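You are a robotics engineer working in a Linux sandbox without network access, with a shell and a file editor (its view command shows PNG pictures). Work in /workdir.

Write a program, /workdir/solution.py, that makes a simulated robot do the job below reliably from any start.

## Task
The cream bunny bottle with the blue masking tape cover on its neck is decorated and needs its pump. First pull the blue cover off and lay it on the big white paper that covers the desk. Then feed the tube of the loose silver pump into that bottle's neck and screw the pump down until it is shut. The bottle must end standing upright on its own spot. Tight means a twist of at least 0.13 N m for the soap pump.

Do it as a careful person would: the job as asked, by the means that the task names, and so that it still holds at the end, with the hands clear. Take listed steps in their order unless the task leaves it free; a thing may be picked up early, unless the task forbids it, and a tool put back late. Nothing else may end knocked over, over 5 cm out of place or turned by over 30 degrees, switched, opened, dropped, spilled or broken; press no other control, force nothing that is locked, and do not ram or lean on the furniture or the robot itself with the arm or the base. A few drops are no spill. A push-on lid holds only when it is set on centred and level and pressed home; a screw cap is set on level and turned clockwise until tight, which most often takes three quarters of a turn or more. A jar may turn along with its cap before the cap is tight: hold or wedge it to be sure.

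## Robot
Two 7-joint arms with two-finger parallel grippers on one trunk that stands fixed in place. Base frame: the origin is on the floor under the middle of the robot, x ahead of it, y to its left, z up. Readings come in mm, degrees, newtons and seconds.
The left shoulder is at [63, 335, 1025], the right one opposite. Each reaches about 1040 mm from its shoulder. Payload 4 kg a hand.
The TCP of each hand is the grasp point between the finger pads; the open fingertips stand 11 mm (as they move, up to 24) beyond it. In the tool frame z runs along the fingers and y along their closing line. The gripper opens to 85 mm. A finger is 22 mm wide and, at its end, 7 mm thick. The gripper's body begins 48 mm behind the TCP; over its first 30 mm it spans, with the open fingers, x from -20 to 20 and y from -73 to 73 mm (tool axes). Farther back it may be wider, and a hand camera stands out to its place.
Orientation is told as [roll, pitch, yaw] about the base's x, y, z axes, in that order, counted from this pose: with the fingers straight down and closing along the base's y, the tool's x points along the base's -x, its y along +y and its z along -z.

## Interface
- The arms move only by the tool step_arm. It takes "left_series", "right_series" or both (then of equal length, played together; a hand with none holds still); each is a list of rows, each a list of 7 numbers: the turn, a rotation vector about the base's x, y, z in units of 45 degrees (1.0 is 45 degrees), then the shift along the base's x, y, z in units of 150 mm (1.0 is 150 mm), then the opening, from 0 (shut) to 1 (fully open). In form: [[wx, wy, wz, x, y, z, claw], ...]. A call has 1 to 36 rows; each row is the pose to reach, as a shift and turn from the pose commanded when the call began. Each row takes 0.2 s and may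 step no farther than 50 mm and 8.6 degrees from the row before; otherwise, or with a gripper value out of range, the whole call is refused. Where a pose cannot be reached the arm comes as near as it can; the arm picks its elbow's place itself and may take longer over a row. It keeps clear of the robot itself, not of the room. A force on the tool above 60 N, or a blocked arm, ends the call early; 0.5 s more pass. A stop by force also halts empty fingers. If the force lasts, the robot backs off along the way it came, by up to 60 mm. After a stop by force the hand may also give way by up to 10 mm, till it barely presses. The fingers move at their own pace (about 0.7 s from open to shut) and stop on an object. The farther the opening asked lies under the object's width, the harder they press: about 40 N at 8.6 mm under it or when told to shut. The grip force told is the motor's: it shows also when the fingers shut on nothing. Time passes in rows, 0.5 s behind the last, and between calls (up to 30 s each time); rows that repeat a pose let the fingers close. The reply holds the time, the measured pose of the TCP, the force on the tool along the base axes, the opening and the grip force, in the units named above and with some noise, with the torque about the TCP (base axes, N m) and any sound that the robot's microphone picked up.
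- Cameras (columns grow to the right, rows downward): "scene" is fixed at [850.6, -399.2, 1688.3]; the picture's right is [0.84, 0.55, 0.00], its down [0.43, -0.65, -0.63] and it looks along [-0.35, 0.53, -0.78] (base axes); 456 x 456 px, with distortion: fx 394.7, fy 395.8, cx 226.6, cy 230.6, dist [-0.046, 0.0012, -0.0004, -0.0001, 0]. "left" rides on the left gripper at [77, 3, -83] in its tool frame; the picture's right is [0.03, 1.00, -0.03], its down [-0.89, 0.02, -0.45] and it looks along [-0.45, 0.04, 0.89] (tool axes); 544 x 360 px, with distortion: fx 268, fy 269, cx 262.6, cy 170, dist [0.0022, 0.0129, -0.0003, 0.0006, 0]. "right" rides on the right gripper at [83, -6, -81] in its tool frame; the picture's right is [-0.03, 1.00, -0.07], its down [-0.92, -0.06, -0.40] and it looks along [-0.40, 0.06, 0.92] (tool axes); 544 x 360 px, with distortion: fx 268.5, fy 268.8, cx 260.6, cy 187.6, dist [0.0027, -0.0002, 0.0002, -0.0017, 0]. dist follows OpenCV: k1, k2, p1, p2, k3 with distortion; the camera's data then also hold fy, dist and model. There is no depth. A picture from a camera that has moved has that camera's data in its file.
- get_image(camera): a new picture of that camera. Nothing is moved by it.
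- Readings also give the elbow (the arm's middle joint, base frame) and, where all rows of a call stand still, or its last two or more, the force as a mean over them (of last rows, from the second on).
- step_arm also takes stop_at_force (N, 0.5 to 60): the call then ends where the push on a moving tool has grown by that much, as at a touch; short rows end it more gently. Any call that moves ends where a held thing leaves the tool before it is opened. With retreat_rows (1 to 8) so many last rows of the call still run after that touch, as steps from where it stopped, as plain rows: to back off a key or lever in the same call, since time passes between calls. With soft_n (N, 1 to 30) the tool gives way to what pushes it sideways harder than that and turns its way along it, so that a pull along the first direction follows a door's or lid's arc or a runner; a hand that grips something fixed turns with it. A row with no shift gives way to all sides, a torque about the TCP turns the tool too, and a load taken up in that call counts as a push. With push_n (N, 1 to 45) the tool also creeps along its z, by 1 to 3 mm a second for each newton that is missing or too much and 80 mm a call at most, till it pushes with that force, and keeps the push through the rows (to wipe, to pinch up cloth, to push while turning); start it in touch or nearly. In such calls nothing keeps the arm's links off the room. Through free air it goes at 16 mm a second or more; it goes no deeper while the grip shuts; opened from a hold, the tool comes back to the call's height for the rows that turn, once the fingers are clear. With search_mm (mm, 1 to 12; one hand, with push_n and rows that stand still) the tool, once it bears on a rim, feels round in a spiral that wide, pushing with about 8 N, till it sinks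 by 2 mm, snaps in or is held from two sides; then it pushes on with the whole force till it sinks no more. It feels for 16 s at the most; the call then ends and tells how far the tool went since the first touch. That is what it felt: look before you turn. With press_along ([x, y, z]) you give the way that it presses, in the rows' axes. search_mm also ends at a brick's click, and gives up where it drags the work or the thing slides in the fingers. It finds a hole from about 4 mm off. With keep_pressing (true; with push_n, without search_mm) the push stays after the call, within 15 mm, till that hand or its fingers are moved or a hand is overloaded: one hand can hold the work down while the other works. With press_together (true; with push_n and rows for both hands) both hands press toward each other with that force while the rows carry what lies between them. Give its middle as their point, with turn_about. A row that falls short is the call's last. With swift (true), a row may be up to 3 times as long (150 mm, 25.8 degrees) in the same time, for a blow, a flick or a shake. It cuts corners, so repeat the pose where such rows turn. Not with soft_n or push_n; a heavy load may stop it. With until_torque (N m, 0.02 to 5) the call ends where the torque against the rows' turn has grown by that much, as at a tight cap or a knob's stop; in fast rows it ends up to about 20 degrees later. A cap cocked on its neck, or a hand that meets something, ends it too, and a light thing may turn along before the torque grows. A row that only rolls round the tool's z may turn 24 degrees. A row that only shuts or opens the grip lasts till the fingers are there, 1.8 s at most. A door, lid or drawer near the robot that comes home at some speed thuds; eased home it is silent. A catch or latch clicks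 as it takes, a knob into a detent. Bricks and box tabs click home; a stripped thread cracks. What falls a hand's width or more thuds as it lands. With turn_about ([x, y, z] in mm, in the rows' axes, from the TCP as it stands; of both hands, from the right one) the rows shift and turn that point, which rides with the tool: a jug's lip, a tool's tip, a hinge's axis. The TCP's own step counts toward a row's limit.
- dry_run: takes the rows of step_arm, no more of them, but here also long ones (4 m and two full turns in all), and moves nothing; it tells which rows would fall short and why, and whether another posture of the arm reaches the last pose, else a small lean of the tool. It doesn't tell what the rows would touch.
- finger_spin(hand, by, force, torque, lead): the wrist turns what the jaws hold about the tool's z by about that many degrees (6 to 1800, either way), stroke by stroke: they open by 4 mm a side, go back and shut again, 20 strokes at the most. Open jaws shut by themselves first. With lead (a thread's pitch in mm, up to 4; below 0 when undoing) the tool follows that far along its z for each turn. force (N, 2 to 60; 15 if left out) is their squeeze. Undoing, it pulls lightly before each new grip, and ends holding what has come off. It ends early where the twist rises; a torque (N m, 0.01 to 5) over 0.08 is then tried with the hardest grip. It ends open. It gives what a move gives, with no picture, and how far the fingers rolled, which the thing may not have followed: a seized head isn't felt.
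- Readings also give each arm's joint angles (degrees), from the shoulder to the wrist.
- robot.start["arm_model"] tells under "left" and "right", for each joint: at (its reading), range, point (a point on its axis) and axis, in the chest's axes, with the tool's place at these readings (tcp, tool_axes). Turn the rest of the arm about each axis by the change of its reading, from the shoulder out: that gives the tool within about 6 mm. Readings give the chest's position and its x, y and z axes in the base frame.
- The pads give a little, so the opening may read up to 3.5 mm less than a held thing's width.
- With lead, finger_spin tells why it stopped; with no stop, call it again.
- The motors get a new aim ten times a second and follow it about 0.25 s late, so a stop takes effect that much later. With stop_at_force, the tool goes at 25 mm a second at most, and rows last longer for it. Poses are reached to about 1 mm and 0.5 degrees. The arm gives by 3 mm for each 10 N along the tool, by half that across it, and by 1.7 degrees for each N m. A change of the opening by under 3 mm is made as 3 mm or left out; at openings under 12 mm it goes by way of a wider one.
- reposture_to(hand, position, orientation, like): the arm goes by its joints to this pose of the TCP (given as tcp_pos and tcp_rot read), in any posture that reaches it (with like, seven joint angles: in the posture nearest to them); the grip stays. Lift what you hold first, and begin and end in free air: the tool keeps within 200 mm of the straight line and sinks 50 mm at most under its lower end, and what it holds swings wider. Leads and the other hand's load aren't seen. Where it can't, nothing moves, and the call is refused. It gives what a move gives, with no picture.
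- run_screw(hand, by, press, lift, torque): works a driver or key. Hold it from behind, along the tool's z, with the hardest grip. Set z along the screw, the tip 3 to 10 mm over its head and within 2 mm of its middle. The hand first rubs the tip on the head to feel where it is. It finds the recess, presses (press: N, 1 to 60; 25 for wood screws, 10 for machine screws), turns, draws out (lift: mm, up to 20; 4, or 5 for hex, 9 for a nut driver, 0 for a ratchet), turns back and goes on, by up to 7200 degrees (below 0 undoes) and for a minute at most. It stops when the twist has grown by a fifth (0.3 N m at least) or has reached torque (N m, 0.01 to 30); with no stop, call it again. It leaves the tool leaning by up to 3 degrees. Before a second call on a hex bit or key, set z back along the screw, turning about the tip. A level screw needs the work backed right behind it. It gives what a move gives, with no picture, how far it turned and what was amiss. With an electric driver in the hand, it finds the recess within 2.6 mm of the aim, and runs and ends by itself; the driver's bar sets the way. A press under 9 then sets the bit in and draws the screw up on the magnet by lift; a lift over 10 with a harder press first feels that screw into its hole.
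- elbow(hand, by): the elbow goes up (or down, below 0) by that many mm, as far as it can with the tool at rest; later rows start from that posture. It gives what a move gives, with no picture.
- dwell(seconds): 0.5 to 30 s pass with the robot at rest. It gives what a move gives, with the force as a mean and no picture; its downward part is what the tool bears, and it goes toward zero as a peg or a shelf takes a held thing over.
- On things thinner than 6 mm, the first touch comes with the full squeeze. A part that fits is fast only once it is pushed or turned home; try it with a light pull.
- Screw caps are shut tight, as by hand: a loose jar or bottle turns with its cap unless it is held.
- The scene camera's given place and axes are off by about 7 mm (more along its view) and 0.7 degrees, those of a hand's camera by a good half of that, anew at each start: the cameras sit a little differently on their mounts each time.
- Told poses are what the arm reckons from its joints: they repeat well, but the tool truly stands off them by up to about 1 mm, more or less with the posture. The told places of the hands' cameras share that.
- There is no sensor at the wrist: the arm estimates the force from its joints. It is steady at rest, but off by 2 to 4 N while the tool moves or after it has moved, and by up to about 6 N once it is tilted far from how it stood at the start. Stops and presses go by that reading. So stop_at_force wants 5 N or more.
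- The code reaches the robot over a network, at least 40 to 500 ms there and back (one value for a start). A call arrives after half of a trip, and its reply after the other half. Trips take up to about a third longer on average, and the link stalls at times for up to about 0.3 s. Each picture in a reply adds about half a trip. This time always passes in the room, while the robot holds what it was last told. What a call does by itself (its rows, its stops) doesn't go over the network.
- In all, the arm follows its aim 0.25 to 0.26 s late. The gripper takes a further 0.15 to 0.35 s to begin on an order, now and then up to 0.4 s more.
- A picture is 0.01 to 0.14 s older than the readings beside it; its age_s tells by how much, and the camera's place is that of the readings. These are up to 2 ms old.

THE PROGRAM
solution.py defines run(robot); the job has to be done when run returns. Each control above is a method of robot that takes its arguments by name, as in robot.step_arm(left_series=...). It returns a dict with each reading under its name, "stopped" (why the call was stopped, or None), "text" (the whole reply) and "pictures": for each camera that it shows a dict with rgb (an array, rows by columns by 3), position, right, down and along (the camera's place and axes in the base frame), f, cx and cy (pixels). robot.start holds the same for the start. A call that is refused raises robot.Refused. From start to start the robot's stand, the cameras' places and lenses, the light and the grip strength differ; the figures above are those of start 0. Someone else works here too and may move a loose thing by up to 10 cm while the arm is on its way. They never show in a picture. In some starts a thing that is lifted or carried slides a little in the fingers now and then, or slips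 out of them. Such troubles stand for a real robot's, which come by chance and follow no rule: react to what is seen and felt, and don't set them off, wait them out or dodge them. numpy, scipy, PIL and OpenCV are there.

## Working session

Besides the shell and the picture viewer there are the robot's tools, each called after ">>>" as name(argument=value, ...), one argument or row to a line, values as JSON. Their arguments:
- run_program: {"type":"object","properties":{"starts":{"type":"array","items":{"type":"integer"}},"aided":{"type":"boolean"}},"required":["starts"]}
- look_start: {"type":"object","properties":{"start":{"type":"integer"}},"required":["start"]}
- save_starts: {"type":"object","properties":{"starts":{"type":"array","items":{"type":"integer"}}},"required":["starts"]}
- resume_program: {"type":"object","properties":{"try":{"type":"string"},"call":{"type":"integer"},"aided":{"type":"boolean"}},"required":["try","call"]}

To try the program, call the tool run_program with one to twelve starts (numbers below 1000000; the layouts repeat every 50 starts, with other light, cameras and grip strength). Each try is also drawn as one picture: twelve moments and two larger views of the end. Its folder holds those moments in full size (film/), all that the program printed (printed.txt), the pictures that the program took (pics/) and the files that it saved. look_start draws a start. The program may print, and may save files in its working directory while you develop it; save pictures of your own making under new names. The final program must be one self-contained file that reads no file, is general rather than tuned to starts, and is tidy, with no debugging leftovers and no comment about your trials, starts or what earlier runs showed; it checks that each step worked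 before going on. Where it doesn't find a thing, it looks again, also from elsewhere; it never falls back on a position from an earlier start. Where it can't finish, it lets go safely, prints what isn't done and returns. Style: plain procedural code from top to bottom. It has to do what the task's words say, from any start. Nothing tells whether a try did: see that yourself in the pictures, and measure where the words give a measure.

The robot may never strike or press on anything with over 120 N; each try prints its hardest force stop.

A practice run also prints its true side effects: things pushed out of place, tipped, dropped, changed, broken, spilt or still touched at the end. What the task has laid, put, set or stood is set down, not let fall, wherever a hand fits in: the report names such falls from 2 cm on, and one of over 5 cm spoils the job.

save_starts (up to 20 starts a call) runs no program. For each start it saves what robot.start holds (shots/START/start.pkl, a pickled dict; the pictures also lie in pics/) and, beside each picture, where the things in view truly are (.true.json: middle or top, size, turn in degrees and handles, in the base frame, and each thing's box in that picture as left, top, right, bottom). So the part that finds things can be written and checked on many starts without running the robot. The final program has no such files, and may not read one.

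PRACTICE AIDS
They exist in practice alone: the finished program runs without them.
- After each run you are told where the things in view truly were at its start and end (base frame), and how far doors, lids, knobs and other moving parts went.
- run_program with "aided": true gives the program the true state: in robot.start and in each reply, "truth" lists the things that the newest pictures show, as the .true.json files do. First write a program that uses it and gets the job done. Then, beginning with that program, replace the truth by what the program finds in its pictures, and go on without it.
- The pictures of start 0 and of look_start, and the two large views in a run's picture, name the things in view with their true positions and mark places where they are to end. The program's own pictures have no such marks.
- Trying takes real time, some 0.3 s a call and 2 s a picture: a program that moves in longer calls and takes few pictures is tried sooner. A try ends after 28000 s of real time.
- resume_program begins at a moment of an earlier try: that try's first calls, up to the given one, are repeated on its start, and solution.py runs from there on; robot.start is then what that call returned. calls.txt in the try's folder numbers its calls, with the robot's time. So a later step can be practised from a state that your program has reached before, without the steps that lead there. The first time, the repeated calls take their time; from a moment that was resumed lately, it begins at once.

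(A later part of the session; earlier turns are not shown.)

```bash
cd /workdir; sed -n 330,345p solution.py; cat dev/p5_arms.py dev/p6_plan.py
```

```text
    heights = np.where(broad | (heights < 45), heights, dark_heights)
    # Flat tops come out with a cone on them, which no view can see behind.
    flattened = cv2.morphologyEx(heights, cv2.MORPH_OPEN, cv2.getStructuringElement(cv2.MORPH_ELLIPSE, (13, 13)))
    heights = np.where((flattened > 80) & (heights < flattened + 50), flattened, heights)
    heights[find_roll(views, images, size, corner, cell, shape)] = ROLL_HEIGHT * size + cell

    shade = np.nan_to_num(plan)
    marks = np.linalg.norm(cv2.GaussianBlur(shade, (0, 0), 1) - cv2.GaussianBlur(shade, (0, 0), 2.5), axis=2) > 0.02
    room = cell * ndimage.distance_transform_edt(~((marks & (depths > 30)) | (heights > 0)))
    return {"corner": corner, "cell": cell, "places": places, "heights": heights,
            "room": np.minimum(room, depths), "paper": depths}


# ---------------------------------------------------------------- fitting shapes to edges

# Rods (from, to, radius). The pump counts from the middle of its collar, with its
# ---------------------------------------------------------------- moving the arms

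def require(condition, trouble):
    if not condition:
        raise RuntimeError(trouble)


def pose(job, hand):
    turned = Rotation.from_euler("xyz", job["now"][hand + "_tcp_rot"], degrees=True).as_matrix()
    return np.array(job["now"][hand + "_tcp_pos"], float), turned @ FINGERS_DOWN


def gap(job, hand):
    return job["now"][hand + "_finger_gap"]


def look(job, camera):
    reply = job["robot"].get_image(camera=camera)
    view = make_view(camera, reply["pictures"][camera], pose(job, camera) if camera in HANDS else None)
    dev_view(job, camera, reply, view)  #D
    return corrected(view, job["mounts"]) if "mounts" in job else view


def follow(job, paths, **options):
    """Lead hands through lists of poses; gives the reason if they were stopped."""
    origins = {hand: pose(job, hand) for hand in paths}
    for first in range(0, max(map(len, paths.values())), 36):
        series = {}
        for hand, path in paths.items():
            place, axes = origins[hand]
            series[hand + "_series"] = [
                np.r_[Rotation.from_matrix(a @ axes.T).as_rotvec(degrees=True) / 45, (p - place) / 150,
                      job["opening"][hand] / 85].tolist() for p, a in path[first:first + 36]]
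            origins[hand] = path[:first + 36][-1]
        job["now"] = job["robot"].step_arm(**series, **options)
        dev_step(job, paths)  #D
        if job["now"]["stopped"]:
            return job["now"]["stopped"]
    return None


def glide(job, goals, pace=40, **options):
    """Move hands straight to their poses, by at most pace a row."""
    legs, rows = {}, 1
    for hand, (place, axes) in goals.items():
        here, held = pose(job, hand)
        shift, swing = place - here, Rotation.from_matrix(axes @ held.T).as_rotvec(degrees=True)
        legs[hand] = here, held, shift, swing
        rows = max(rows, int(np.ceil(max(np.linalg.norm(shift), 5.5 * np.linalg.norm(swing)) / pace)))
    shares = np.arange(1, rows + 1) / rows
    return follow(job, {hand: [(here + k * shift, turn(k * swing) @ held) for k in shares]
                        for hand, (here, held, shift, swing) in legs.items()}, **options)


def move(job, hand, place, axes=None, **options):
    return glide(job, {hand: (place, pose(job, hand)[1] if axes is None else axes)}, **options)


def nudge(job, hand, shift, **options):
    return move(job, hand, pose(job, hand)[0] + shift, **options)


def arrive(job, hand, place, axes=None, within=2, **options):
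    """Move through free air, and insist on getting there."""
    for _ in range(2):
        stopped = move(job, hand, place, axes, **options)
        if np.linalg.norm(pose(job, hand)[0] - place) < within:
            return
        require(not stopped, f"the {hand} hand was {stopped}")
    require(np.linalg.norm(pose(job, hand)[0] - place) < within + 3, f"the {hand} hand cannot reach its place")


def grip(job, hand, opening):
    job["opening"][hand] = opening
    follow(job, {hand: [pose(job, hand)] * 3})
    return gap(job, hand)


def pinch(job, opening, force):
    """Shut on a frail thing little by little, till the grip has about this force; gives its width, or 0."""
    for tolerance in np.linspace(1, 5, 30):
        grip(job, "right", opening + 5)
        width = grip(job, "right", opening)
        missing = force - job["now"]["right_gripper_force"]
        if abs(missing) < tolerance:
            return width
        opening = max(14, opening - np.clip(missing / 9, -1.2, 1.2))
    return 0


def holding(job, hand):
    """Whether the fingers press on something; slack fingers that have not closed in are read again."""
    for _ in range(3):
        if job["now"][hand + "_gripper_force"] <= 4 and gap(job, hand) > job["opening"][hand] + 1:
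            job["now"] = job["robot"].dwell(seconds=0.5)
            log("reread", hand, job["now"][hand + "_gripper_force"], gap(job, hand), job["opening"][hand])  #D
    return job["now"][hand + "_gripper_force"] > 4 and gap(job, hand) > 3


def release(job, hand):
    """Open by degrees, so that no finger drags the thing along."""
    if holding(job, hand):
        for _ in range(2):
            grip(job, hand, min(85, gap(job, hand) + 4))
    grip(job, hand, 85 if hand == "left" else 55)


def chain(job, hand, joints):
    """Tool places and axes, and the joints' points and axes, for rows of joint angles."""
    model = job["model"][hand]
    turned, shift = np.tile(np.eye(3), (len(joints), 1, 1)), job["chest"]
    points, axles = [], []
    for point, axle, angles in zip(np.array(model["point"]), unit(model["axis"]), (joints - model["at"]).T):
        points.append(turned @ point + shift)
        axles.append(turned @ axle)
        turned = turned @ turn(angles[:, None] * axle)
        shift = points[-1] - turned @ point
    return (turned @ model["tcp"] + shift, turned @ np.transpose(model["tool_axes"]),
            np.stack(points, 1), np.stack(axles, 1))


def solve_joints(job, hand, place, axes, joints):
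    """Joint angles for a pose from rows of guesses, the third joint kept; and their misfits."""
    joints = np.array(joints, float)
    for _ in range(40):
        places, turned, points, axles = chain(job, hand, joints)
        error = np.hstack([(place - places) / 300, Rotation.from_matrix(axes @ turned.transpose(0, 2, 1)).as_rotvec()])
        rates = np.concatenate([np.cross(axles, places[:, None] - points) / 300, axles], 2)
        rates[:, 2] = 0
        step = (rates @ np.linalg.solve(rates.transpose(0, 2, 1) @ rates + 1e-3 * np.eye(6), error[..., None]))[..., 0]
        joints += np.degrees(step / np.maximum(1, np.abs(step).max(1, keepdims=True) / 0.4))
    return (joints + 180) % 360 - 180, np.linalg.norm(error, axis=1)


def best_posture(job, hand, place, axes):
    """Joint angles with the elbow up, the wrist untwisted and room to every limit."""
    guesses = list(itertools.product([10], [20], [0, -15, 15, -30, 30], [90], [-70, 0, 70], [-50, 50], [-150, 0, 150]))
    joints, misfit = solve_joints(job, hand, place, axes, guesses)
    low, high = np.transpose(job["model"][hand]["range"])
    margin = np.minimum(joints - low, high - joints).min(1)
    return joints[np.argmin(1e4 * misfit + 20 * np.maximum(0, 8 - margin) + np.abs(joints) @ [0.5, 0, 2, 0, 0.5, 0, 0])]


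def overreach(job, hand, place, axes, reach=REACH):
    """The level shift by which a pose lies beyond the arm's reach."""
    arm = place - WRIST * axes[:, 2] - job["chest"] - job["model"][hand]["point"][1]
    flat = arm * [1, 1, 0]
    return unit(flat) * max(0, np.linalg.norm(flat) - np.sqrt(max(reach ** 2 - arm[2] ** 2, 0)))


def raised(job, hand, place, axes, height, reach=REACH):
    place = place + max(0, height - place[2]) * UP
    return place - overreach(job, hand, place, axes, reach)


def swing_over(job, hand, place, axes, height):
    """Go by the joints, at the given height, to above a pose, in the posture that suits it."""
    posture = best_posture(job, hand, place, axes)
    for stride, reach in ((70, REACH - 25), (40, REACH - 60), (25, REACH - 100)):
        now = np.array(job["now"][hand + "_joint angles"])
        goal = solve_joints(job, hand, raised(job, hand, place, axes, height, reach), axes, [posture])[0][0]
        stages = np.linspace(now, goal, int(np.abs(goal - now).max() / stride) + 2)[1:]
        try:
            for joints, spot, turned in zip(stages, *chain(job, hand, stages)[:2]):
                job["now"] = job["robot"].reposture_to(
                    hand=hand, position=raised(job, hand, spot, turned, height, reach).tolist(), like=joints.tolist(),
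                    orientation=Rotation.from_matrix(turned @ FINGERS_DOWN).as_euler("xyz", degrees=True).tolist())
                dev_step(job, [hand], joints)  #D
                require(not job["now"]["stopped"], f"the {hand} hand was {job['now']['stopped']}")
            return
        except job["robot"].Refused:
            log("REFUSED", sys.exc_info()[1], np.round(joints))  #D
            move(job, hand, raised(job, hand, *pose(job, hand), height, reach - 40))
    arrive(job, hand, raised(job, hand, place, axes, height), axes)


def rise(job, hand, load=0):
    """Lift the hand, and what hangs from it by load, above everything on the desk."""
    for height, reach in ((190, REACH), (FREE_AIR + load, REACH - 30)):
        if pose(job, hand)[0][2] < job["foot"][2] + height - 5:
            move(job, hand, raised(job, hand, *pose(job, hand), job["foot"][2] + height, reach))


def travel(job, hand, place, axes, load=0):
    rise(job, hand, load)
    swing_over(job, hand, place, axes, job["foot"][2] + FREE_AIR + load)
    arrive(job, hand, place, axes)


def let_go(job, hand):
    """Open the hand, draw it back along its fingers and lift it."""
    release(job, hand)
    if pose(job, hand)[0][2] < job["foot"][2] + 220:
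        nudge(job, hand, -55 * pose(job, hand)[1][:, 2], pace=12)
    rise(job, hand)


# ---------------------------------------------------------------- looking round and finding room

# Balls (x, y, z, radius) in the tool frame that fill a hand, its camera and the wrist.
HAND_BALLS = np.array(
    [(x, side * y, z, radius) for side in (-1, 1)
     for x, y, z, radius in ((0, 36, -10, 13), (0, 48, -45, 20), (0, 45, -75, 22), (0, 25, -310, 50),
                             (-38, 20, -104, 18), (-38, 20, -122, 18), (62, 20, -168, 28))]
    + [(0, 0, -z, 47) for z in range(105, 340, 30)] + [(88, 0, -102, 30)], float)
# Balls (share of the way from the wrist to the elbow, radius) that fill the forearm.
FOREARM_BALLS = np.array([(0.15, 55), (0.3, 55), (0.5, 55), (0.75, 55)])


def first_look(job):
    """Raise the hands and turn their cameras about till the blue cover is seen; gives its rough place."""
    height = job["chest"][2] + 215
    glide(job, {hand: (raised(job, hand, *pose(job, hand), height), pose(job, hand)[1]) for hand in HANDS})
    glide(job, {hand: (np.array([450, side * 200, height]), attitude(0, 75, False)) for hand, side in SIDES})
    views = [look(job, hand) for hand in HANDS]
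    for ahead, aside, azimuth in ((560, 280, 0), (620, 170, 0), (560, 280, -35), (560, 280, 35)):
        for hand, side in SIDES:
            swing_over(job, hand, np.array([ahead, side * aside, height]), attitude(azimuth - 18 * side, 38), height)
        views += [look(job, camera) for camera in HANDS + ("scene",)]
        cover = find_cover(views, needed=3, slack=3)
        if cover is not None:
            return cover, views
    raise RuntimeError("no bottle with a blue cover is to be seen")


def look_round(job, centre, sides=SIDES):
    """Views from the hands as they circle high above a point."""
    views = []
    for back, aside, up, azimuth, pitch in ((220, 140, 315, 30, 55), (380, 170, 350, 8, 32), (360, 450, 340, 40, 30),
                                            (230, 330, 320, 5, 55), (130, 450, 280, 60, 32), (80, 240, 260, 45, 45)):
        for hand, side in sides:
            if gap(job, hand) < 80:
                grip(job, hand, 85)
            place = centre + [-back, side * aside - 60, up]
            swing_over(job, hand, place, attitude(-side * azimuth, pitch), place[2])
            views.append(look(job, hand))
    return views


def on_bottle(job, height):
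    """The point of the bottle's axis at a height given for the standard size."""
    return job["foot"] + height * job["size"] * UP


def survey(job):
    """Look at the desk from many sides; find the bottle, the pump and the free room."""
    if "mounts" in job:
        views = look_round(job, on_bottle(job, COVER_MIDDLE)) + [look(job, "scene")]
    else:
        cover, views = first_look(job)
        views += look_round(job, cover)
        job["mounts"] = calibrate(views)
        views = [corrected(view, job["mounts"]) for view in views]
    cover = find_cover(views, needed=3)
    require(cover is not None, "the views of the blue cover do not agree")
    job["foot"] = np.array([cover[0], cover[1], find_desk_height(views, cover)])
    job["size"] = (cover[2] - job["foot"][2]) / COVER_MIDDLE
    job["desk"] = map_desk(views, job["foot"], job["size"])
    job["space"] = free_space(job)
    fits = lying_pump_fits(views, job["size"], job["foot"] - [80, 80, 0], 400)
    log("pump fits", np.array([fit[2] for fit in fits]))  #D
    job["pump"] = job["pump home"] = max(fits, key=lambda fit: fit[2])[:2]
    dev_survey(job, views)  #D


def search(job, find, name):
    """Look round for a thing that has gone astray; the left hand leaves the bottle if it is in the way."""
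    for _ in range(2):
        sides = SIDES[1:] if holding(job, "left") else SIDES
        place = find(look_round(job, on_bottle(job, COVER_MIDDLE), sides) + [look(job, "scene")])
        log("search", name, None if place is None else place - job["foot"])  #D
        if holding(job, "left") and (place is None or place[1] > job["foot"][1] - 60):
            let_go(job, "left")
        if place is not None:
            return place
    raise RuntimeError(f"the {name} is nowhere to be seen")


def free_space(job):
    """Distances to the nearest standing thing, the bottle aside, on a grid above the desk."""
    desk = job["desk"]
    heights = np.where(np.linalg.norm(desk["places"] - job["foot"], axis=2) > 70, desk["heights"], 0)
    levels = np.arange(0, 360, desk["cell"])
    return desk["cell"] * ndimage.distance_transform_edt(np.maximum(levels, 35) > heights[..., None])


def arm_balls(job, hand, place, axes):
    """Middles of the balls that fill the hand and, with the elbow up, the forearm."""
    wrist = place - WRIST * axes[:, 2]
    back = job["chest"] + job["model"][hand]["point"][1] - wrist
    span = np.linalg.norm(back)
    along = min(FOREARM, (FOREARM ** 2 - UPPER_ARM ** 2 + span ** 2) / (2 * span))
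    forearm = along * back / span + np.sqrt(FOREARM ** 2 - along ** 2) * unit(UP - back * back[2] / span ** 2)
    return np.vstack([place + HAND_BALLS[:, :3] @ axes.T, wrist + FOREARM_BALLS[:, :1] * forearm])


def crowding(job, hand, poses, mind_bottle=False):
    """A cost that grows as the arm, in these poses, nears other things or the end of its reach."""
    balls = np.array([arm_balls(job, hand, *each) for each in poses])
    cells = (balls - job["desk"]["corner"]) / job["desk"]["cell"]
    clear = ndimage.map_coordinates(job["space"], np.moveaxis(cells, -1, 0), order=1, cval=200)
    if mind_bottle:
        offsets = balls - job["foot"]
        beside = np.linalg.norm(offsets[..., :2], axis=2) - 42 * job["size"]
        clear = np.minimum(clear, np.maximum(beside, offsets[..., 2] - NECK_TOP * job["size"]))
    lack = max(0, 30 - (clear - np.r_[HAND_BALLS[:, 3], FOREARM_BALLS[:, 1]]).min())
    return 0.1 * lack ** 2 + 30 * max(np.linalg.norm(overreach(job, hand, *each)) for each in poses)


def way_in(job, hand, place, axes, back):
    """Poses along the way down from free air and then along the fingers to a place."""
    hover = place - back * axes[:, 2]
    above = raised(job, hand, hover, axes, job["foot"][2] + FREE_AIR)
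    return [(spot, axes) for spot in (*np.linspace(above, hover, 5), *np.linspace(hover, place, 4))]
```

```bash
cd /workdir && cat dev/p7_cover.py dev/p9_run.py
```

```text
# ---------------------------------------------------------------- the bottle and its cover

def cover_near(job, camera, expected, within):
    """The cover's middle if a new picture shows it about where it is expected, else None."""
    seen = cover_at_height(look(job, camera), expected)
    log("cover seen", camera, None if seen is None else seen - expected)  #D
    return seen if seen is not None and np.linalg.norm(seen - expected) < within else None


def bottle_grasp(job, shunned):
    """The left hand's pose at the bottle's foot, from the side that has room and clear above flat things."""
    choices = []
    for azimuth in range(-114, -15, 2):
        place, axes = on_bottle(job, 21) - 12.5 * level(azimuth), attitude(azimuth, 27)
        cost = (crowding(job, "left", way_in(job, "left", place, axes, 45)) + 0.02 * (azimuth + 80) ** 2
                + sum(100 * (abs(azimuth - other) < 20) for other in shunned))
        choices.append((cost, place, axes))
    log("left", min(choices, key=lambda choice: choice[0])[0])  #D
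    return min(choices, key=lambda choice: choice[0])[1:]


def settle_bottle(job, crept=0):
    """Loosen the left grip so that the bottle stands flat, grip it where it has crept to, and slide it back."""
    place, axes = job["left grasp"]
    for _ in range(2):
        grip(job, "left", gap(job, "left") + 4)
    move(job, "left", place + crept, axes, pace=2, stop_at_force=12)
    require(abs(grip(job, "left", 0) - FOOT_WIDTH * job["size"]) < 7, "the bottle has left the hand")
    move(job, "left", place, axes, pace=2, stop_at_force=15)


def undo_creep(job, place):
    """Grip the bottle anew if this place on its axis shows that it has crept; gives the way it was slid back."""
    require(holding(job, "left"), "the bottle has left the hand")
    crept = (place - job["foot"]) * [1, 1, 0]
    if np.linalg.norm(crept) < 7 and crept @ level(job["left azimuth"]) < 4:
        return np.zeros(3)
    log("CREPT", crept, dev_mouth(on_bottle(job, NECK_TOP)))  #D
    settle_bottle(job, min(np.linalg.norm(crept), 10) * unit(crept))
    return -crept


def bottle_offset(job):
    """Look round, and give the way from the uncovered bottle's spot to where it stands."""
    views = look_round(job, on_bottle(job, COVER_MIDDLE), SIDES[1:])
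    shifts = np.array([(x, y, 0, 0, 0, 0) for x, y in itertools.product(np.arange(-110, 111, 2.0), repeat=2)])
    support = edge_support(views, BOTTLE, job["size"], on_bottle(job, NECK_TOP), np.eye(3), shifts, 1.0)
    log("OFFSET", shifts[support.argmax(), :3], support.max(), dev_mouth(on_bottle(job, NECK_TOP)))  #D
    require(support.max() > 0.27, "the bottle is not to be seen standing near its spot")
    return shifts[support.argmax(), :3]


def shut_on_bottle(job):
    """Shut the left hand on the foot, and again a little lower if that wedges the bottle out; true if it holds."""
    cover = on_bottle(job, COVER_MIDDLE)
    before = cover_near(job, "right", cover, 20)
    if abs(grip(job, "left", 0) - FOOT_WIDTH * job["size"]) > 7:
        return False
    after = cover_near(job, "right", cover, 20)
    if before is not None and after is not None and np.linalg.norm(after - before) > 3:
        job["left grasp"] = job["left grasp"][0] - UP, job["left grasp"][1]
        settle_bottle(job, after - before)
        log("reseated", after - before, cover_near(job, "right", cover, 30) - before)  #D
    return True


def hold_bottle(job):
    """Take the bottle by its foot with the left hand, while the right one watches, and hold it on its spot."""
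    if holding(job, "left"):
        if job["mouth"] is None:
            settle_bottle(job)
        return
    let_go(job, "left")
    shunned = []
    for _ in range(4):
        place, axes = job["left grasp"] = bottle_grasp(job, shunned)
        if not job["covered"]:
            place = place + bottle_offset(job)
        job["left azimuth"], job["mouth"] = bearing(axes[:, 2]), None
        hover = place - 45 * axes[:, 2]
        travel(job, "left", raised(job, "left", hover, axes, job["foot"][2] + 190), axes)
        for goal in (raised(job, "left", hover, axes, job["foot"][2] + 115), hover, place, place):
            if job["covered"] and cover_near(job, "right", on_bottle(job, COVER_MIDDLE), 6) is None:
                break
            move(job, "left", goal, axes, pace=10, stop_at_force=12)
            if np.linalg.norm(pose(job, "left")[0] - goal) > 6:
                shunned.append(job["left azimuth"])
                break
        else:
            if shut_on_bottle(job):
                if not job["covered"]:
                    move(job, "left", *job["left grasp"], pace=3, stop_at_force=15)
                    settle_bottle(job, (pose(job, "left")[0] - job["left grasp"][0]) * [1, 1, 0])
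                return
        let_go(job, "left")
        if job["covered"]:
            survey(job)
    raise RuntimeError("the left hand gets no hold of the bottle")


def cover_grasp(job, cover, azimuth, pitch):
    axes = attitude(azimuth, pitch)
    return cover + 5.5 * job["size"] * UP - 16 * axes[:, 2], axes


def choose_spot(job, pitch):
    """Cost, place and hand azimuth for setting the cover on bare paper, away from the bottle and the pump."""
    desk, (collar, pump_axes) = job["desk"], job["pump"]
    places, room = desk["places"][::3, ::3].reshape(-1, 3), desk["room"][::3, ::3].ravel()
    pump = collar + np.outer(np.linspace(-125, 45, 12) * job["size"], pump_axes[:, 2])
    to_pump = np.linalg.norm(places[:, None] - pump, axis=2).min(1)
    to_bottle = np.linalg.norm(places - job["foot"], axis=1)
    costs = (2 * np.maximum(0, 45 - room) + 2 * np.maximum(0, 65 - to_pump) + 0.1 * to_bottle
             + 2 * np.maximum(0, 50 - desk["paper"][::3, ::3].ravel()))
    usable = (room > 12) & (to_bottle > 90) & ((places - job["foot"]) @ level(job["left azimuth"]) > 0)
    choices = []
    for spot, cost in zip(places[usable] + 10 * job["size"] * UP, costs[usable]):
        for azimuth in range(-15, 61, 15):
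            poses = [cover_grasp(job, spot + k * UP, azimuth, pitch) for k in (0, 60)]
            choices.append((cost + crowding(job, "right", poses, True) + 0.1 * abs(azimuth - 25), spot, azimuth))
    require(choices, "the paper has no free spot for the cover")
    return min(choices, key=lambda choice: choice[0])


def ease_off(job):
    """Draw the gripped cover up, gently at first and harder only where it stalls; true once it is free."""
    bottom, asked, lead, farthest = pose(job, "right")[0][2], 0, 5, 0
    for _ in range(150):
        risen = pose(job, "right")[0][2] - bottom
        if risen > 36 or not holding(job, "right"):
            return risen > 36
        if risen < farthest + 0.1:
            lead = min(lead + 0.15, 14)
        farthest = max(farthest, risen)
        step = np.clip(risen + lead - asked, 0, 6)
        asked += step
        if nudge(job, "right", step * UP, pace=1.5):
            asked = pose(job, "right")[0][2] - bottom
        dev_pull(job, lead, bottom)  #D
    nudge(job, "right", (pose(job, "right")[0][2] - bottom - asked) * UP, pace=1.5)
    return False


def pull_cover(job):
    """Pull the cover straight up off the neck; gives the hand's pitch."""
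    hold_bottle(job)
    cover, choices = on_bottle(job, COVER_MIDDLE), []
    for pitch in (35, 45):
        spot_cost = choose_spot(job, pitch)[0]
        for azimuth in np.arange(job["left azimuth"] + 75, 91, 5):
            place, axes = cover_grasp(job, cover, azimuth, pitch)
            cost = crowding(job, "right", way_in(job, "right", place, axes, 60) + [(place + 45 * UP, axes)])
            choices.append((cost + spot_cost + 0.3 * abs(azimuth - 35) - 0.5 * pitch, azimuth, pitch))
    _, azimuth, pitch = min(choices)
    log("cover", min(choices))  #D
    place, axes = cover_grasp(job, cover, azimuth, pitch)
    job["opening"]["right"] = 60
    travel(job, "right", place - 60 * axes[:, 2], axes)
    seen = cover_near(job, "right", cover, 20)
    job["covered"] = seen is not None
    require(job["covered"], "the cover is not on the neck")
    arrive(job, "right", place + np.clip(seen - cover, -3, 3), axes, pace=15)
    width = COVER_WIDTH * job["size"]
    require(abs(pinch(job, width, job["pinch"]) - width) < 5, "the fingers missed the cover")
    job["pinch"] = min(job["pinch"] + 1, COVER_GRIP + 2)
    require(ease_off(job), "the cover did not come off in the fingers")
    job["covered"] = False
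    return pitch


def pick_cover_up(job):
    """Find the cover where it has fallen and take it again; gives the hand's pitch, None if it is out of reach."""
    cover = job["cover"] = search(job, lambda views: find_cover(views, slack=1.5), "cover")
    cost, azimuth, pitch = min(
        (crowding(job, "right", way_in(job, "right", *cover_grasp(job, cover, azimuth, pitch), 70), True)
         + 0.1 * abs(azimuth - 25) + abs(pitch - 45), azimuth, pitch)
        for azimuth, pitch in itertools.product(range(-60, 121, 10), (30, 35, 45, 55)))
    if cost > 150:
        return None
    place, axes = cover_grasp(job, cover, azimuth, pitch)
    job["opening"]["right"] = 60
    travel(job, "right", place - 70 * axes[:, 2], axes)
    cover = cover_near(job, "right", cover, 20)
    require(cover is not None, "the cover has moved on")
    arrive(job, "right", *cover_grasp(job, cover, azimuth, pitch), within=5, pace=10, stop_at_force=12)
    require(pinch(job, 1.25 * COVER_WIDTH * job["size"], COVER_GRIP - 5), "the fingers missed the cover")
    require(ease_off(job), "the cover slipped out of the fingers")
    return pitch


def on_paper(job, place):
    cell = (place - job["desk"]["corner"])[:2, None] / job["desk"]["cell"]
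    return place[2] < job["foot"][2] + 25 and ndimage.map_coordinates(job["desk"]["paper"], cell, order=1)[0] > 10


def set_down(job, name):
    """Lower what the right hand holds to its resting place; pressed down, it would wedge between the pads."""
    place, axes = job["rest"]
    for height in (60, 16):
        arrive(job, "right", place + height * UP, axes, pace=20)
        require(holding(job, "right"), f"the {name} slipped out of the fingers")
    move(job, "right", place + 1.5 * UP, axes, pace=1.5, stop_at_force=7)
    require(holding(job, "right"), f"the {name} slipped out of the fingers")
    release(job, "right")
    job["rest"] = None
    nudge(job, "right", 50 * UP, pace=15)


def move_cover(job):
    """Take the cover, from the neck or from where it fell, and lay it on the paper."""
    pitch = pull_cover(job) if job["covered"] else pick_cover_up(job)
    if pitch is None:
        require(on_paper(job, job["cover"]), "the cover has fallen out of reach")
        print("The cover has fallen onto the paper, out of reach, and is left there.")
        return
    _, spot, azimuth = choose_spot(job, pitch)
    log("spot", _, spot - job["foot"], azimuth)  #D
    here = pose(job, "right")[0]
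    place, axes = job["rest"] = cover_grasp(job, spot, azimuth, pitch)
    above = raised(job, "right", place, axes, here[2])
    if crowding(job, "right", [(each, axes) for each in np.linspace(here, above, 6)], here[2] < spot[2] + 100) > 10:
        travel(job, "right", place + 60 * UP, axes)
    else:
        arrive(job, "right", above, axes, pace=25)
    set_down(job, "cover")
    seen = cover_near(job, "right", spot, 40)
    require(seen is not None and on_paper(job, seen), "the cover did not stay on the paper")
    job["cover"] = seen


def check_cover(job):
    """See that the cover still lies on the paper, and lay it there again if not."""
    rise(job, "right")
    swing_over(job, "right", job["cover"] - 200 * level(45), attitude(45, 45), job["foot"][2] + FREE_AIR)
    seen = cover_near(job, "right", job["cover"], 120)
    if seen is None or not on_paper(job, seen):
        move_cover(job)


# ---------------------------------------------------------------- the job

def leave_bottle(job):
    """Take the left hand away, and see that the bottle stands on its spot."""
    let_go(job, "left")
    job["pump"] = on_bottle(job, COLLAR_SHUT), job["pump"][1]
    measure_standing_pump(job)
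    require(np.linalg.norm(job["pump"][0] - on_bottle(job, COLLAR_SHUT)) < 15, "the bottle is off its spot")


def free_right_hand(job):
    """Put down what the right hand still carries, and take the hand away."""
    if job["rest"] is not None and holding(job, "right"):
        place, axes = job["rest"]
        if np.linalg.norm((pose(job, "right")[0] - place)[:2]) > 15:
            with contextlib.suppress(RuntimeError, job["robot"].Refused):
                travel(job, "right", place + 60 * UP, axes, load=70)
        nudge(job, "right", (place[2] + 1.5 - pose(job, "right")[0][2]) * UP, pace=2, stop_at_force=7)
    job["rest"] = None
    let_go(job, "right")


def keep_trying(job, step, tries):
    for _ in range(tries - 1):
        try:
            return step(job)
        except (RuntimeError, job["robot"].Refused) as trouble:
            print("Trying again, as", trouble)
            log("TROUBLE", trouble)  #D
        free_right_hand(job)
    return step(job)


def clear_away(job):
    """Let go with both hands and draw them up and back, well clear of the work."""
    free_right_hand(job)
    let_go(job, "left")
    for hand, side in reversed(SIDES):
        place = on_bottle(job, COVER_MIDDLE) + [-240, side * 180 - 40, 300]
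        with contextlib.suppress(RuntimeError, job["robot"].Refused):
            swing_over(job, hand, place, attitude(-side * 30, 50), place[2])


def run(robot):
    warnings.simplefilter("ignore")
    job = {"robot": robot, "now": robot.start, "model": robot.start["arm_model"],
           "chest": np.array(robot.start["chest position"], float), "opening": {"left": 85, "right": 85},
           "covered": True, "pump is": "as found", "misses": [], "rest": None,
           "turned": 0, "squeeze": 6, "pinch": COVER_GRIP}
    dev_start(job)  #D
    steps = [("finding the bottle", survey, 1),
             ("laying the cover on the paper", move_cover, 6),
             ("feeding the pump into the neck", insert_pump, 6),
             ("screwing the pump shut", screw_pump, 3),
             ("leaving the bottle upright on its spot", leave_bottle, 1),
             ("the last check of the cover", check_cover, 3)]
    try:
        while steps:
            keep_trying(job, *steps[0][1:])
            steps.pop(0)
        print("Done.")
    except (RuntimeError, ValueError, robot.Refused) as trouble:
        print(f"Stopped, as {trouble}. Not done: " + "; ".join(step[0] for step in steps) + ".")
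    except Exception:  #D
        dev_crash()  #D
    if "foot" in job:
        clear_away(job)
    dev_end(job)  #D
```

```bash
cd /workdir && cat dev/p8_pump.py
```

```text
# ---------------------------------------------------------------- setting the pump in

def collar_grasp(collar, azimuth, back=0.0, lean=0.0):
    """The right hand's pose at the standing collar, or drawn back from it."""
    axes = attitude(azimuth, SIDE_PITCH + lean)
    return collar + (COLLAR_BITE + 0.25 * back) * UP - back * level(azimuth) - 13 * axes[:, 2], axes


def choose_stroke(job):
    """The azimuths between which the right hand has room to swing round the neck."""
    collar = on_bottle(job, COLLAR_SHUT)
    azimuths = np.arange(round(job["left azimuth"]) + 80, 96, 3)
    costs = [crowding(job, "right", [collar_grasp(collar, a, back) for back in (0, 25, 50, 70)]
                      + [collar_grasp(collar + 70 * level(a - 90) + 50 * UP, a, 30)]) for a in azimuths]
    spans = [(max(costs[i:j + 1]) - 0.6 * (azimuths[j] - azimuths[i])
              + 0.004 * (azimuths[j] + azimuths[i] - 80) ** 2, j, i)
             for i, j in itertools.combinations(range(len(azimuths)), 2) if 20 <= azimuths[j] - azimuths[i] <= 54]
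    _, first, last = min(spans)
    log("stroke", azimuths[first], azimuths[last], azimuths[0], np.round(costs))  #D
    return float(azimuths[first]), float(azimuths[last])


def measure_mouth(job):
    """Find the middle of the open mouth with the hand turned as it will be to set the pump in."""
    mouth = on_bottle(job, NECK_TOP)
    place, axes = collar_grasp(mouth, job["stroke"][0])
    job["opening"]["right"] = 85
    travel(job, "right", place + 60 * UP - 50 * axes[:, 2], axes)
    views = [look(job, "right")]
    for shift in (50 * UP - 60 * level(job["stroke"][0] + 50), 12 * UP):
        arrive(job, "right", place + shift, axes, pace=25)
        views.append(look(job, "right"))
    fits = [fit_shape(views, NECK, job["size"], mouth, np.eye(3), slack * np.eye(3)) for slack in (2, 5)]
    found, _, support = max(fits, key=lambda fit: fit[2])
    log("mouth", found - mouth, support, dev_mouth(found))  #D
    require(support > 0.3, "the open mouth is not to be made out")
    return np.r_[found[:2], mouth[2]]


def pump_grasp(collar, pump_axes, pitch=90 - SIDE_PITCH, camera_up=False):
    """The right hand's pose at the lying collar; by default such that the pump can be set in."""
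    axes = attitude(bearing(-pump_axes[:, 2]), pitch + np.degrees(pump_axes[2, 2]), camera_up)
    return collar + COLLAR_BITE * pump_axes[:, 2] - 13 * axes[:, 2], axes


def pick_cost(job, *grasp):
    return crowding(job, "right", way_in(job, "right", *pump_grasp(*grasp), 0), True)


def lost_pump(job, views, centre, span, needed):
    """The lying pump's collar, or None. Less proof will do near its first place, more where a close look missed it."""
    fits = lying_pump_fits(views, job["size"], np.r_[centre[:2], job["foot"][2]], span)
    odds = [sureness * (1.25 if np.linalg.norm(collar - job["pump home"][0]) < 130 else 1)
            * 0.75 ** sum(np.linalg.norm(collar - miss) < 20 for miss in job["misses"])
            for collar, _, sureness in fits]
    log("lost pump", np.array(odds), dev_pump(*fits[int(np.argmax(odds))][:2]))  #D
    if max(odds) < needed:
        return None
    job["pump"] = fits[int(np.argmax(odds))][:2]
    return job["pump"][0]


def find_pump_again(job):
    """Look for the pump from close above its first place, then above the paper beyond, then from all round."""
    home, home_axes = job["pump home"]
    job["opening"]["right"] = 85
    for ahead, pitch in ((0, 70), (130, 50)):
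        centre, axes = pump_grasp(home + ahead * level(bearing(-home_axes[:, 2])), home_axes, pitch)
        place = raised(job, "right", centre, axes, centre[2] + 160)
        if crowding(job, "right", [(place, axes)], True) < 40:
            travel(job, "right", place, axes)
            collar = lost_pump(job, [look(job, "right")], centre, 240, 0.26)
            if collar is not None and collar[1] < job["foot"][1] - 60:
                return
    search(job, lambda views: lost_pump(job, views, job["foot"] - [80, 80, 0], 440, 0.16), "pump")


def pick_pump(job, *style):
    """Take the lying pump by its collar, looking again on the way down, and lift it."""
    job["opening"]["right"], views = 60, []
    place, axes = pump_grasp(*job["pump"], *style)
    log("pick", pick_cost(job, *job["pump"], *style), style)  #D
    travel(job, "right", raised(job, "right", place, axes, place[2] + 150), axes)
    for height in (60, 20, 0):
        views = views[-1:] + [look(job, "right")]
        collar, pump_axes, support = fit_lying_pump(views, job["size"], *job["pump"], 2)
        log("pump seen", collar - job["pump"][0], support, edge_support(views[-1:], PUMP, job["size"], collar, pump_axes)[0], dev_pump(collar, pump_axes))  #D
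        if support < 0.2 or edge_support(views[-1:], PUMP, job["size"], collar, pump_axes)[0] < 0.25:
            job["misses"].append(job["pump"][0])
            raise RuntimeError("the pump is not where it lay")
        job["pump"] = collar, pump_axes
        place, axes = pump_grasp(collar, pump_axes, *style)
        arrive(job, "right", place + height * UP, axes, pace=10, stop_at_force=14)
    job["collar width"] = grip(job, "right", 0)
    require(abs(job["collar width"] - COLLAR_WIDTH * job["size"]) < 4, "the fingers missed the pump's collar")
    place, axes = job["rest"] = pose(job, "right")
    job["held"] = (collar - place) @ axes * [1, 0, 1], axes.T @ pump_axes
    nudge(job, "right", 60 * UP, pace=12)


def fetch_pump(job):
    """Carry a pump that lies awkwardly back to where it lay at first."""
    collar, pump_axes = job["pump"]
    home, home_axes = job["pump home"]
    choices = []
    for style, askew in itertools.product([(pitch, True) for pitch in range(45, 106, 15)]
                                          + [(pitch, False) for pitch in range(75, 136, 15)], range(-90, 91, 15)):
        goal = home, turn((bearing(home_axes[:, 2]) + askew - bearing(pump_axes[:, 2])) * UP) @ pump_axes
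        cost = pick_cost(job, collar, pump_axes, *style) + pick_cost(job, *goal, *style)
        if cost < pick_cost(job, home, home_axes) + 150:
            choices.append((cost + 0.1 * pick_cost(job, *goal) + 0.3 * abs(askew), style, goal))
    require(choices, "the pump lies out of reach")
    _, style, goal = min(choices, key=lambda choice: choice[0])
    pick_pump(job, *style)
    place, axes = job["rest"] = pump_grasp(*goal, *style)
    travel(job, "right", place + 60 * UP, axes)
    set_down(job, "pump")
    job["pump"] = goal


def held_pump(job):
    """Collar and axes of the pump in the right hand."""
    place, axes = pose(job, "right")
    return place + axes @ job["held"][0], axes @ job["held"][1]


def measure_held_pump(job):
    """See how the pump sits in the right hand, where it may have slid."""
    require(abs(gap(job, "right") - job["collar width"]) < 5, "the pump's collar slipped out of the fingers")
    place, axes = pose(job, "right")
    views, (collar, pump_axes) = [look(job, "right")], held_pump(job)
    log("held before", dev_pump(collar, pump_axes))  #D
    turns = np.array([1.5 * axes[:, 1], 2 * pump_axes[:, 2], 0.08 * bearing(job["held"][1][:, 2]) * axes[:, 2]])
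    fits = [fit_shape(views, PUMP, job["size"], collar, pump_axes, axes.T * [[slack], [0.7], [slack]], slack * turns)
            for slack in (1.2, 4, 8)]
    collar, pump_axes, support = fits[int(np.argmax([fit[2] for fit in fits] + np.array([0.04, 0, 0])))]
    log("held", job["held"][0], (collar - place) @ axes, np.array([fit[2] for fit in fits]), dev_pump(collar, pump_axes))  #D
    require(support > 0.2, "the pump is not to be made out in the hand")
    job["held"] = (collar - place) @ axes, axes.T @ pump_axes


def upright_pose(job, collar, lean=0):
    """The right hand's pose that holds the pump upright, but for lean, with its collar at a place."""
    offset, stem = job["held"][0], job["held"][1][:, 2]
    pitch = np.degrees(np.arcsin(-stem[2]))
    require(-10 < pitch - SIDE_PITCH < 20 and abs(bearing(stem)) < 25, "the pump has swung round in the fingers")
    axes = attitude(job["stroke"][0], pitch + lean) @ turn(-bearing(stem) * UP)
    return collar - axes @ offset, axes


def feed_tube(job):
    """Hang the pump over the mouth and lower the tube through it."""
    mouth, length = job["mouth"], TUBE_LENGTH * job["size"]
    travel(job, "right", *upright_pose(job, mouth + (length + 30) * UP), load=70)
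    for aside in np.outer([0, 0, 5, -5], level(job["stroke"][0])):
        for height in (25, 10):
            measure_held_pump(job)
            arrive(job, "right", *upright_pose(job, mouth + (length + height) * UP + aside), pace=10)
        require(holding(job, "left"), "the bottle has left the hand")
        if not nudge(job, "right", -40 * UP, pace=3, stop_at_force=7):
            measure_held_pump(job)
            collar, pump_axes = held_pump(job)
            inside = np.linalg.norm(np.cross(mouth - collar, pump_axes[:, 2])) < 11
            log("tube off", np.linalg.norm(np.cross(mouth - collar, pump_axes[:, 2])))  #D
            if inside and not move(job, "right", *upright_pose(job, mouth + 60 * UP), pace=5, stop_at_force=8):
                return
        nudge(job, "right", (mouth[2] + length + 25 - held_pump(job)[0][2]) * UP, pace=10)
    raise RuntimeError("the tube does not go into the neck")


def regain_bottle(job):
    """If the bottle has left the left hand, take it again and slide it back onto its spot."""
    if not holding(job, "left") or job["mouth"] is None:
        let_go(job, "right")
        hold_bottle(job)
        job["mouth"], job["stroke"] = on_bottle(job, NECK_TOP), choose_stroke(job)
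        job["pump"] = on_bottle(job, (NECK_TOP + COLLAR_SHUT) / 2), job["pump"][1]


def pump_on_neck(job):
    """Look whether a pump that has left the fingers stands in the neck."""
    regain_bottle(job)
    job["pump"] = job["mouth"], np.eye(3)
    with contextlib.suppress(RuntimeError):
        stand_back(job)
        job["turned"] = 0
        return True
    rise(job, "right")
    job["mouth"] = None
    return False


def insert_pump(job):
    """Fetch the pump and feed its tube into the neck, till the collar rests on it."""
    if job["pump is"] == "taken" and pump_on_neck(job):
        return
    if job["pump is"] != "as found":
        job["pump is"] = "astray"
        find_pump_again(job)
        if pick_cost(job, *job["pump"]) > pick_cost(job, *job["pump home"]) + 60 or not holding(job, "left"):
            fetch_pump(job)
    hold_bottle(job)
    if job["mouth"] is None:
        job["stroke"] = choose_stroke(job)
        mouth = measure_mouth(job)
        job["mouth"] = measure_mouth(job) if undo_creep(job, mouth).any() else mouth
    job["pump is"] = "astray"
    pick_pump(job)
    job["pump is"] = "taken"
    feed_tube(job)
    seat_collar(job)


def seated(job):
    """Whether the collar stands level and has sunk over the rim."""
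    collar, pump_axes = job["pump"]
    return collar[2] < job["mouth"][2] + 2.5 and pump_axes[2, 2] > np.cos(np.radians(7))


def lower_collar(job, lean):
    """See from above the neck how the pump is held, and lower it till it bears."""
    collar, pump_axes = held_pump(job)
    job["rest"] = pose(job, "right")[0] + job["mouth"] - collar, pose(job, "right")[1]
    nudge(job, "right", max(0, job["mouth"][2] + 60 - collar[2]) * pump_axes[:, 2], pace=4, stop_at_force=8)
    measure_held_pump(job)
    for height, pace in ((55, 4), (30, 4), (-8, 1.5)):
        move(job, "right", *upright_pose(job, job["mouth"] + height * UP, lean), pace=pace, stop_at_force=7)
        require(holding(job, "right"), "the pump slipped out of the fingers")
    job["pump"], job["rest"] = held_pump(job), None
    log("depth", (held_pump(job)[0] - job["mouth"]) / job["size"])  #D


def seat_collar(job):
    """Press the gripped collar lightly and feel round till it sinks; failing that, wider and at other leans."""
    for width, lean in ((4, 0), (7, 2), (7, -2), (10, 0), (8, 4), (8, -4)):
        if not seated(job):
            lower_collar(job, lean)
        if seated(job):
            nudge(job, "right", -6 * UP, pace=1, stop_at_force=6)
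        else:
            follow(job, {"right": [pose(job, "right")] * 3}, push_n=8, search_mm=width, press_along=[0, 0, -1])
        job["pump"], job["turned"] = held_pump(job), 0
        look(job, "right"); log("depth", (held_pump(job)[0] - job["mouth"]) / job["size"], dev_pump(*job["pump"]))  #D
        if seated(job):
            return
    raise RuntimeError("the pump's collar does not sink onto the neck")


# ---------------------------------------------------------------- screwing it down

def fit_standing_pump(views, size, expected, collar, slack, lean):
    collar = fit_shape(views, COLLAR + HEAD, size, collar, turn(lean), np.diag([slack, slack, 3]))[0]
    axes = max(turn(lean) @ turn(np.outer(range(0, 360, 3), UP)), key=lambda each: (
        edge_support(views, SPOUT, size, collar, each, blur=1)[0] + 0.05 * each[:, 0] @ expected[:, 0]))
    sway = 1 + 0.15 * np.linalg.norm(lean)
    return fit_shape(views, COLLAR + HEAD + SPOUT, size, collar, axes, np.eye(3), np.diag([sway, sway, 3]))


def measure_standing_pump(job):
    """See how high the pump stands on the neck, whether it leans on the rim, and where its spout points."""
    views, fits = [look(job, "right")], []
    upright = [(job["pump"][0], slack, 0 * UP) for slack in (1.5, 5, 10)]
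    leaning = [(job["mouth"] + 4 * (UP + level(a)), 2, 15 * level(a + 90)) for a in range(0, 360, 30)]
    for guess in upright + leaning:
        collar, axes, support = fit_standing_pump(views, job["size"], job["pump"][1], *guess)
        log("standing", collar - job["mouth"], np.degrees(axes[:2, 2]), support, wrapped(bearing(job["pump"][1][:, 0]) - bearing(axes[:, 0])), dev_pump(collar, axes))  #D
        fits.append((support - 0.05 * bool(fits), collar, axes))
        if fits[-1][0] > 0.45:
            break
    support, collar, axes = max(fits, key=lambda fit: fit[0])
    require(support > 0.33, "the pump is not to be seen on the neck")
    job["turned"] += wrapped(bearing(job["pump"][1][:, 0]) - bearing(axes[:, 0]))
    job["pump"] = collar, axes


def note_turn(job, angle):
    job["turned"] += angle
    job["pump"] = job["pump"][0] - THREAD_LEAD * angle / 360 * UP, turn(-angle * UP) @ job["pump"][1]


def twist(job, hand):
    """The torque about the bottle's axis that a hand feels."""
    lever = (pose(job, hand)[0] - job["mouth"]) / 1000
    return job["now"][hand + "_wrist_torque"][2] + np.cross(lever, job["now"][hand + "_force"])[2]


def twist_between_hands(job):
    """The peak clockwise torque from pump to bottle, with the offset that the readings have in this pose."""
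    readings = []
    for _ in range(4):
        job["now"] = job["robot"].dwell(seconds=0.5)
        readings.append((twist(job, "right") - twist(job, "left")) / 2)
    log("twists", np.array(readings))  #D
    return max(readings)


def turn_collar(job, angle, **options):
    """Swing the gripping hand clockwise round the neck; gives the reason if it was stopped."""
    place, axes = pose(job, "right")
    centre = place + axes @ (job["held"][0] * [1, 0, 1])
    path = [(centre + turn(-a * UP) @ (place - centre) - THREAD_LEAD * a / 360 * UP, turn(-a * UP) @ axes)
            for a in np.linspace(0, angle, int(abs(angle) / 1.5) + 2)[1:]]
    stopped = follow(job, {"right": path}, **options)
    note_turn(job, bearing(axes[:, 2]) - bearing(pose(job, "right")[1][:, 2]))
    log("turned", job["turned"], twist(job, "left"), twist(job, "right"), job["now"]["left_force"], job["now"]["right_gripper_force"])  #D
    return stopped


def clear_of_spout(job, azimuth, more=0):
    return collar_grasp(job["pump"][0], azimuth, SPOUT_REACH * job["size"] + 10 + more)


def stand_back(job):
    """Draw the open hand clear of the spout, swing it back to where a stroke begins, and look."""
    first, azimuth = job["stroke"][0], bearing(pose(job, "right")[1][:, 2])
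    grip(job, "right", job["collar width"] + 14)
    if pose(job, "right")[0][2] > job["pump"][0][2] + 80:
        travel(job, "right", *clear_of_spout(job, first, 10))
        azimuth = first
    move(job, "right", *clear_of_spout(job, azimuth), pace=15)
    follow(job, {"right": [clear_of_spout(job, a) for a in np.linspace(azimuth, first, 12)]})
    measure_standing_pump(job)


def take_collar(job, azimuths):
    """Grip the collar anew from the first of these sides that the spout leaves free; false if there is none."""
    collar, pump_axes = job["pump"]
    free = [a for a in azimuths if abs(wrapped(a + 180 - bearing(pump_axes[:, 0]))) >= 52]
    if not free:
        return False
    if free[0] < job["stroke"][0]:
        follow(job, {"right": [clear_of_spout(job, a) for a in np.linspace(job["stroke"][0], free[0], 12)]})
    lean = max(0, np.degrees(pump_axes[:, 2] @ level(free[0])) - 2)
    arrive(job, "right", *collar_grasp(collar, free[0], lean=lean), pace=12)
    width = grip(job, "right", max(0, job["collar width"] - job["squeeze"]))
    require(abs(width - job["collar width"]) < 3, "the fingers missed the collar")
    place, axes = pose(job, "right")
    job["held"] = (collar - place) @ axes * [1, 0, 1], axes.T @ pump_axes
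    return True


def screw_stroke(job):
    """Turn the gripped collar by one swing of the hand; gives the torque if it came to a stop, else 0."""
    if not seated(job) or job["turned"] > 600:
        seat_collar(job)
    swing, slack = bearing(pose(job, "right")[1][:, 2]) - job["stroke"][1], twist(job, "left")
    parts, torque = int(np.ceil(swing / 19)), 0
    for _ in range(parts):
        if turn_collar(job, swing / parts, until_torque=0.5) or slack - twist(job, "left") > TIGHT:
            turn_collar(job, 4)
            if slack - twist(job, "left") > TIGHT / 2:
                loaded = twist_between_hands(job)
                grip(job, "right", job["collar width"] + 14)
                torque = loaded - twist_between_hands(job)
                break
    expected = job["turned"]
    stand_back(job)
    if job["turned"] < expected - 10:
        job["squeeze"] += 4
    return torque


def push_spout_past(job):
    """Push the spout past the hand's side with the shut fingertips; gives the torque if it stood fast, else 0."""
    azimuth, (collar, pump_axes), before = job["stroke"][0], job["pump"], job["turned"]
    axes, toward, left = attitude(azimuth, SIDE_PITCH), -level(azimuth), level(azimuth + 90)
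    hub, lever, force = collar + 39 * job["size"] * UP - 24 * axes[:, 2], 33, 11
    arc = [(lever * np.cos(a), (lever if a > 0 else 70) * np.sin(a) - 8) for a in np.radians(np.arange(-60, 69, 4))]
    path = [(hub + out * toward + across * left, axes) for out, across in arc]
    arrive(job, "right", path[0][0] + 55 * toward, axes, pace=15)
    grip(job, "right", 0)
    arrive(job, "right", path[0][0], axes, pace=10)
    stopped = follow(job, {"right": path}, stop_at_force=force)
    if not stopped:
        note_turn(job, wrapped(bearing(pump_axes[:, 0]) - azimuth - 120))
    nudge(job, "right", 50 * toward - 5 * left, pace=12)
    if stopped:
        settle_bottle(job)
    stand_back(job)
    return force * lever / 1000 if stopped and job["turned"] < before + 6 else 0


def keep_on_spot(job):
    """Bring the bottle back with the left hand if it has crept."""
    collar, pump_axes = job["pump"]
    slid = undo_creep(job, collar if seated(job) else job["foot"])
    if slid.any():
        job["pump"], job["mouth"] = (collar + slid, pump_axes), on_bottle(job, NECK_TOP)
        measure_standing_pump(job)


def screw_pump(job):
    """Turn the collar clockwise, stroke by stroke, till it is down and bears the torque."""
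    regain_bottle(job)
    if not holding(job, "right"):
        settle_bottle(job)
        stand_back(job)
    (first, last), stops, torque = job["stroke"], 0, 0
    for _ in range(30):
        before, borne = job["turned"], torque
        sides = np.arange(first, last + 10, -2) if job["turned"] > 250 or not seated(job) else [first]
        torque = screw_stroke(job) if holding(job, "right") or take_collar(job, sides) else push_spout_past(job)
        keep_on_spot(job)
        sunk = job["mouth"][2] - job["pump"][0][2]
        log("STROKE", torque, job["turned"], sunk)  #D
        if torque < SURELY_TIGHT and (min(torque, borne) < TIGHT or job["turned"] > before + 4):
            continue
        if sunk > (1 if job["turned"] > 250 else 6 - stops):
            print(f"The pump is shut after {job['turned']:.0f} degrees, with {torque:.2f} N m.")
            return
        stops += 1
        require(stops < 4, "the pump sticks before it is down")
        if take_collar(job, [first - 20]):
            turn_collar(job, -20)
            seat_collar(job)
    raise RuntimeError("the pump does not come tight")
```

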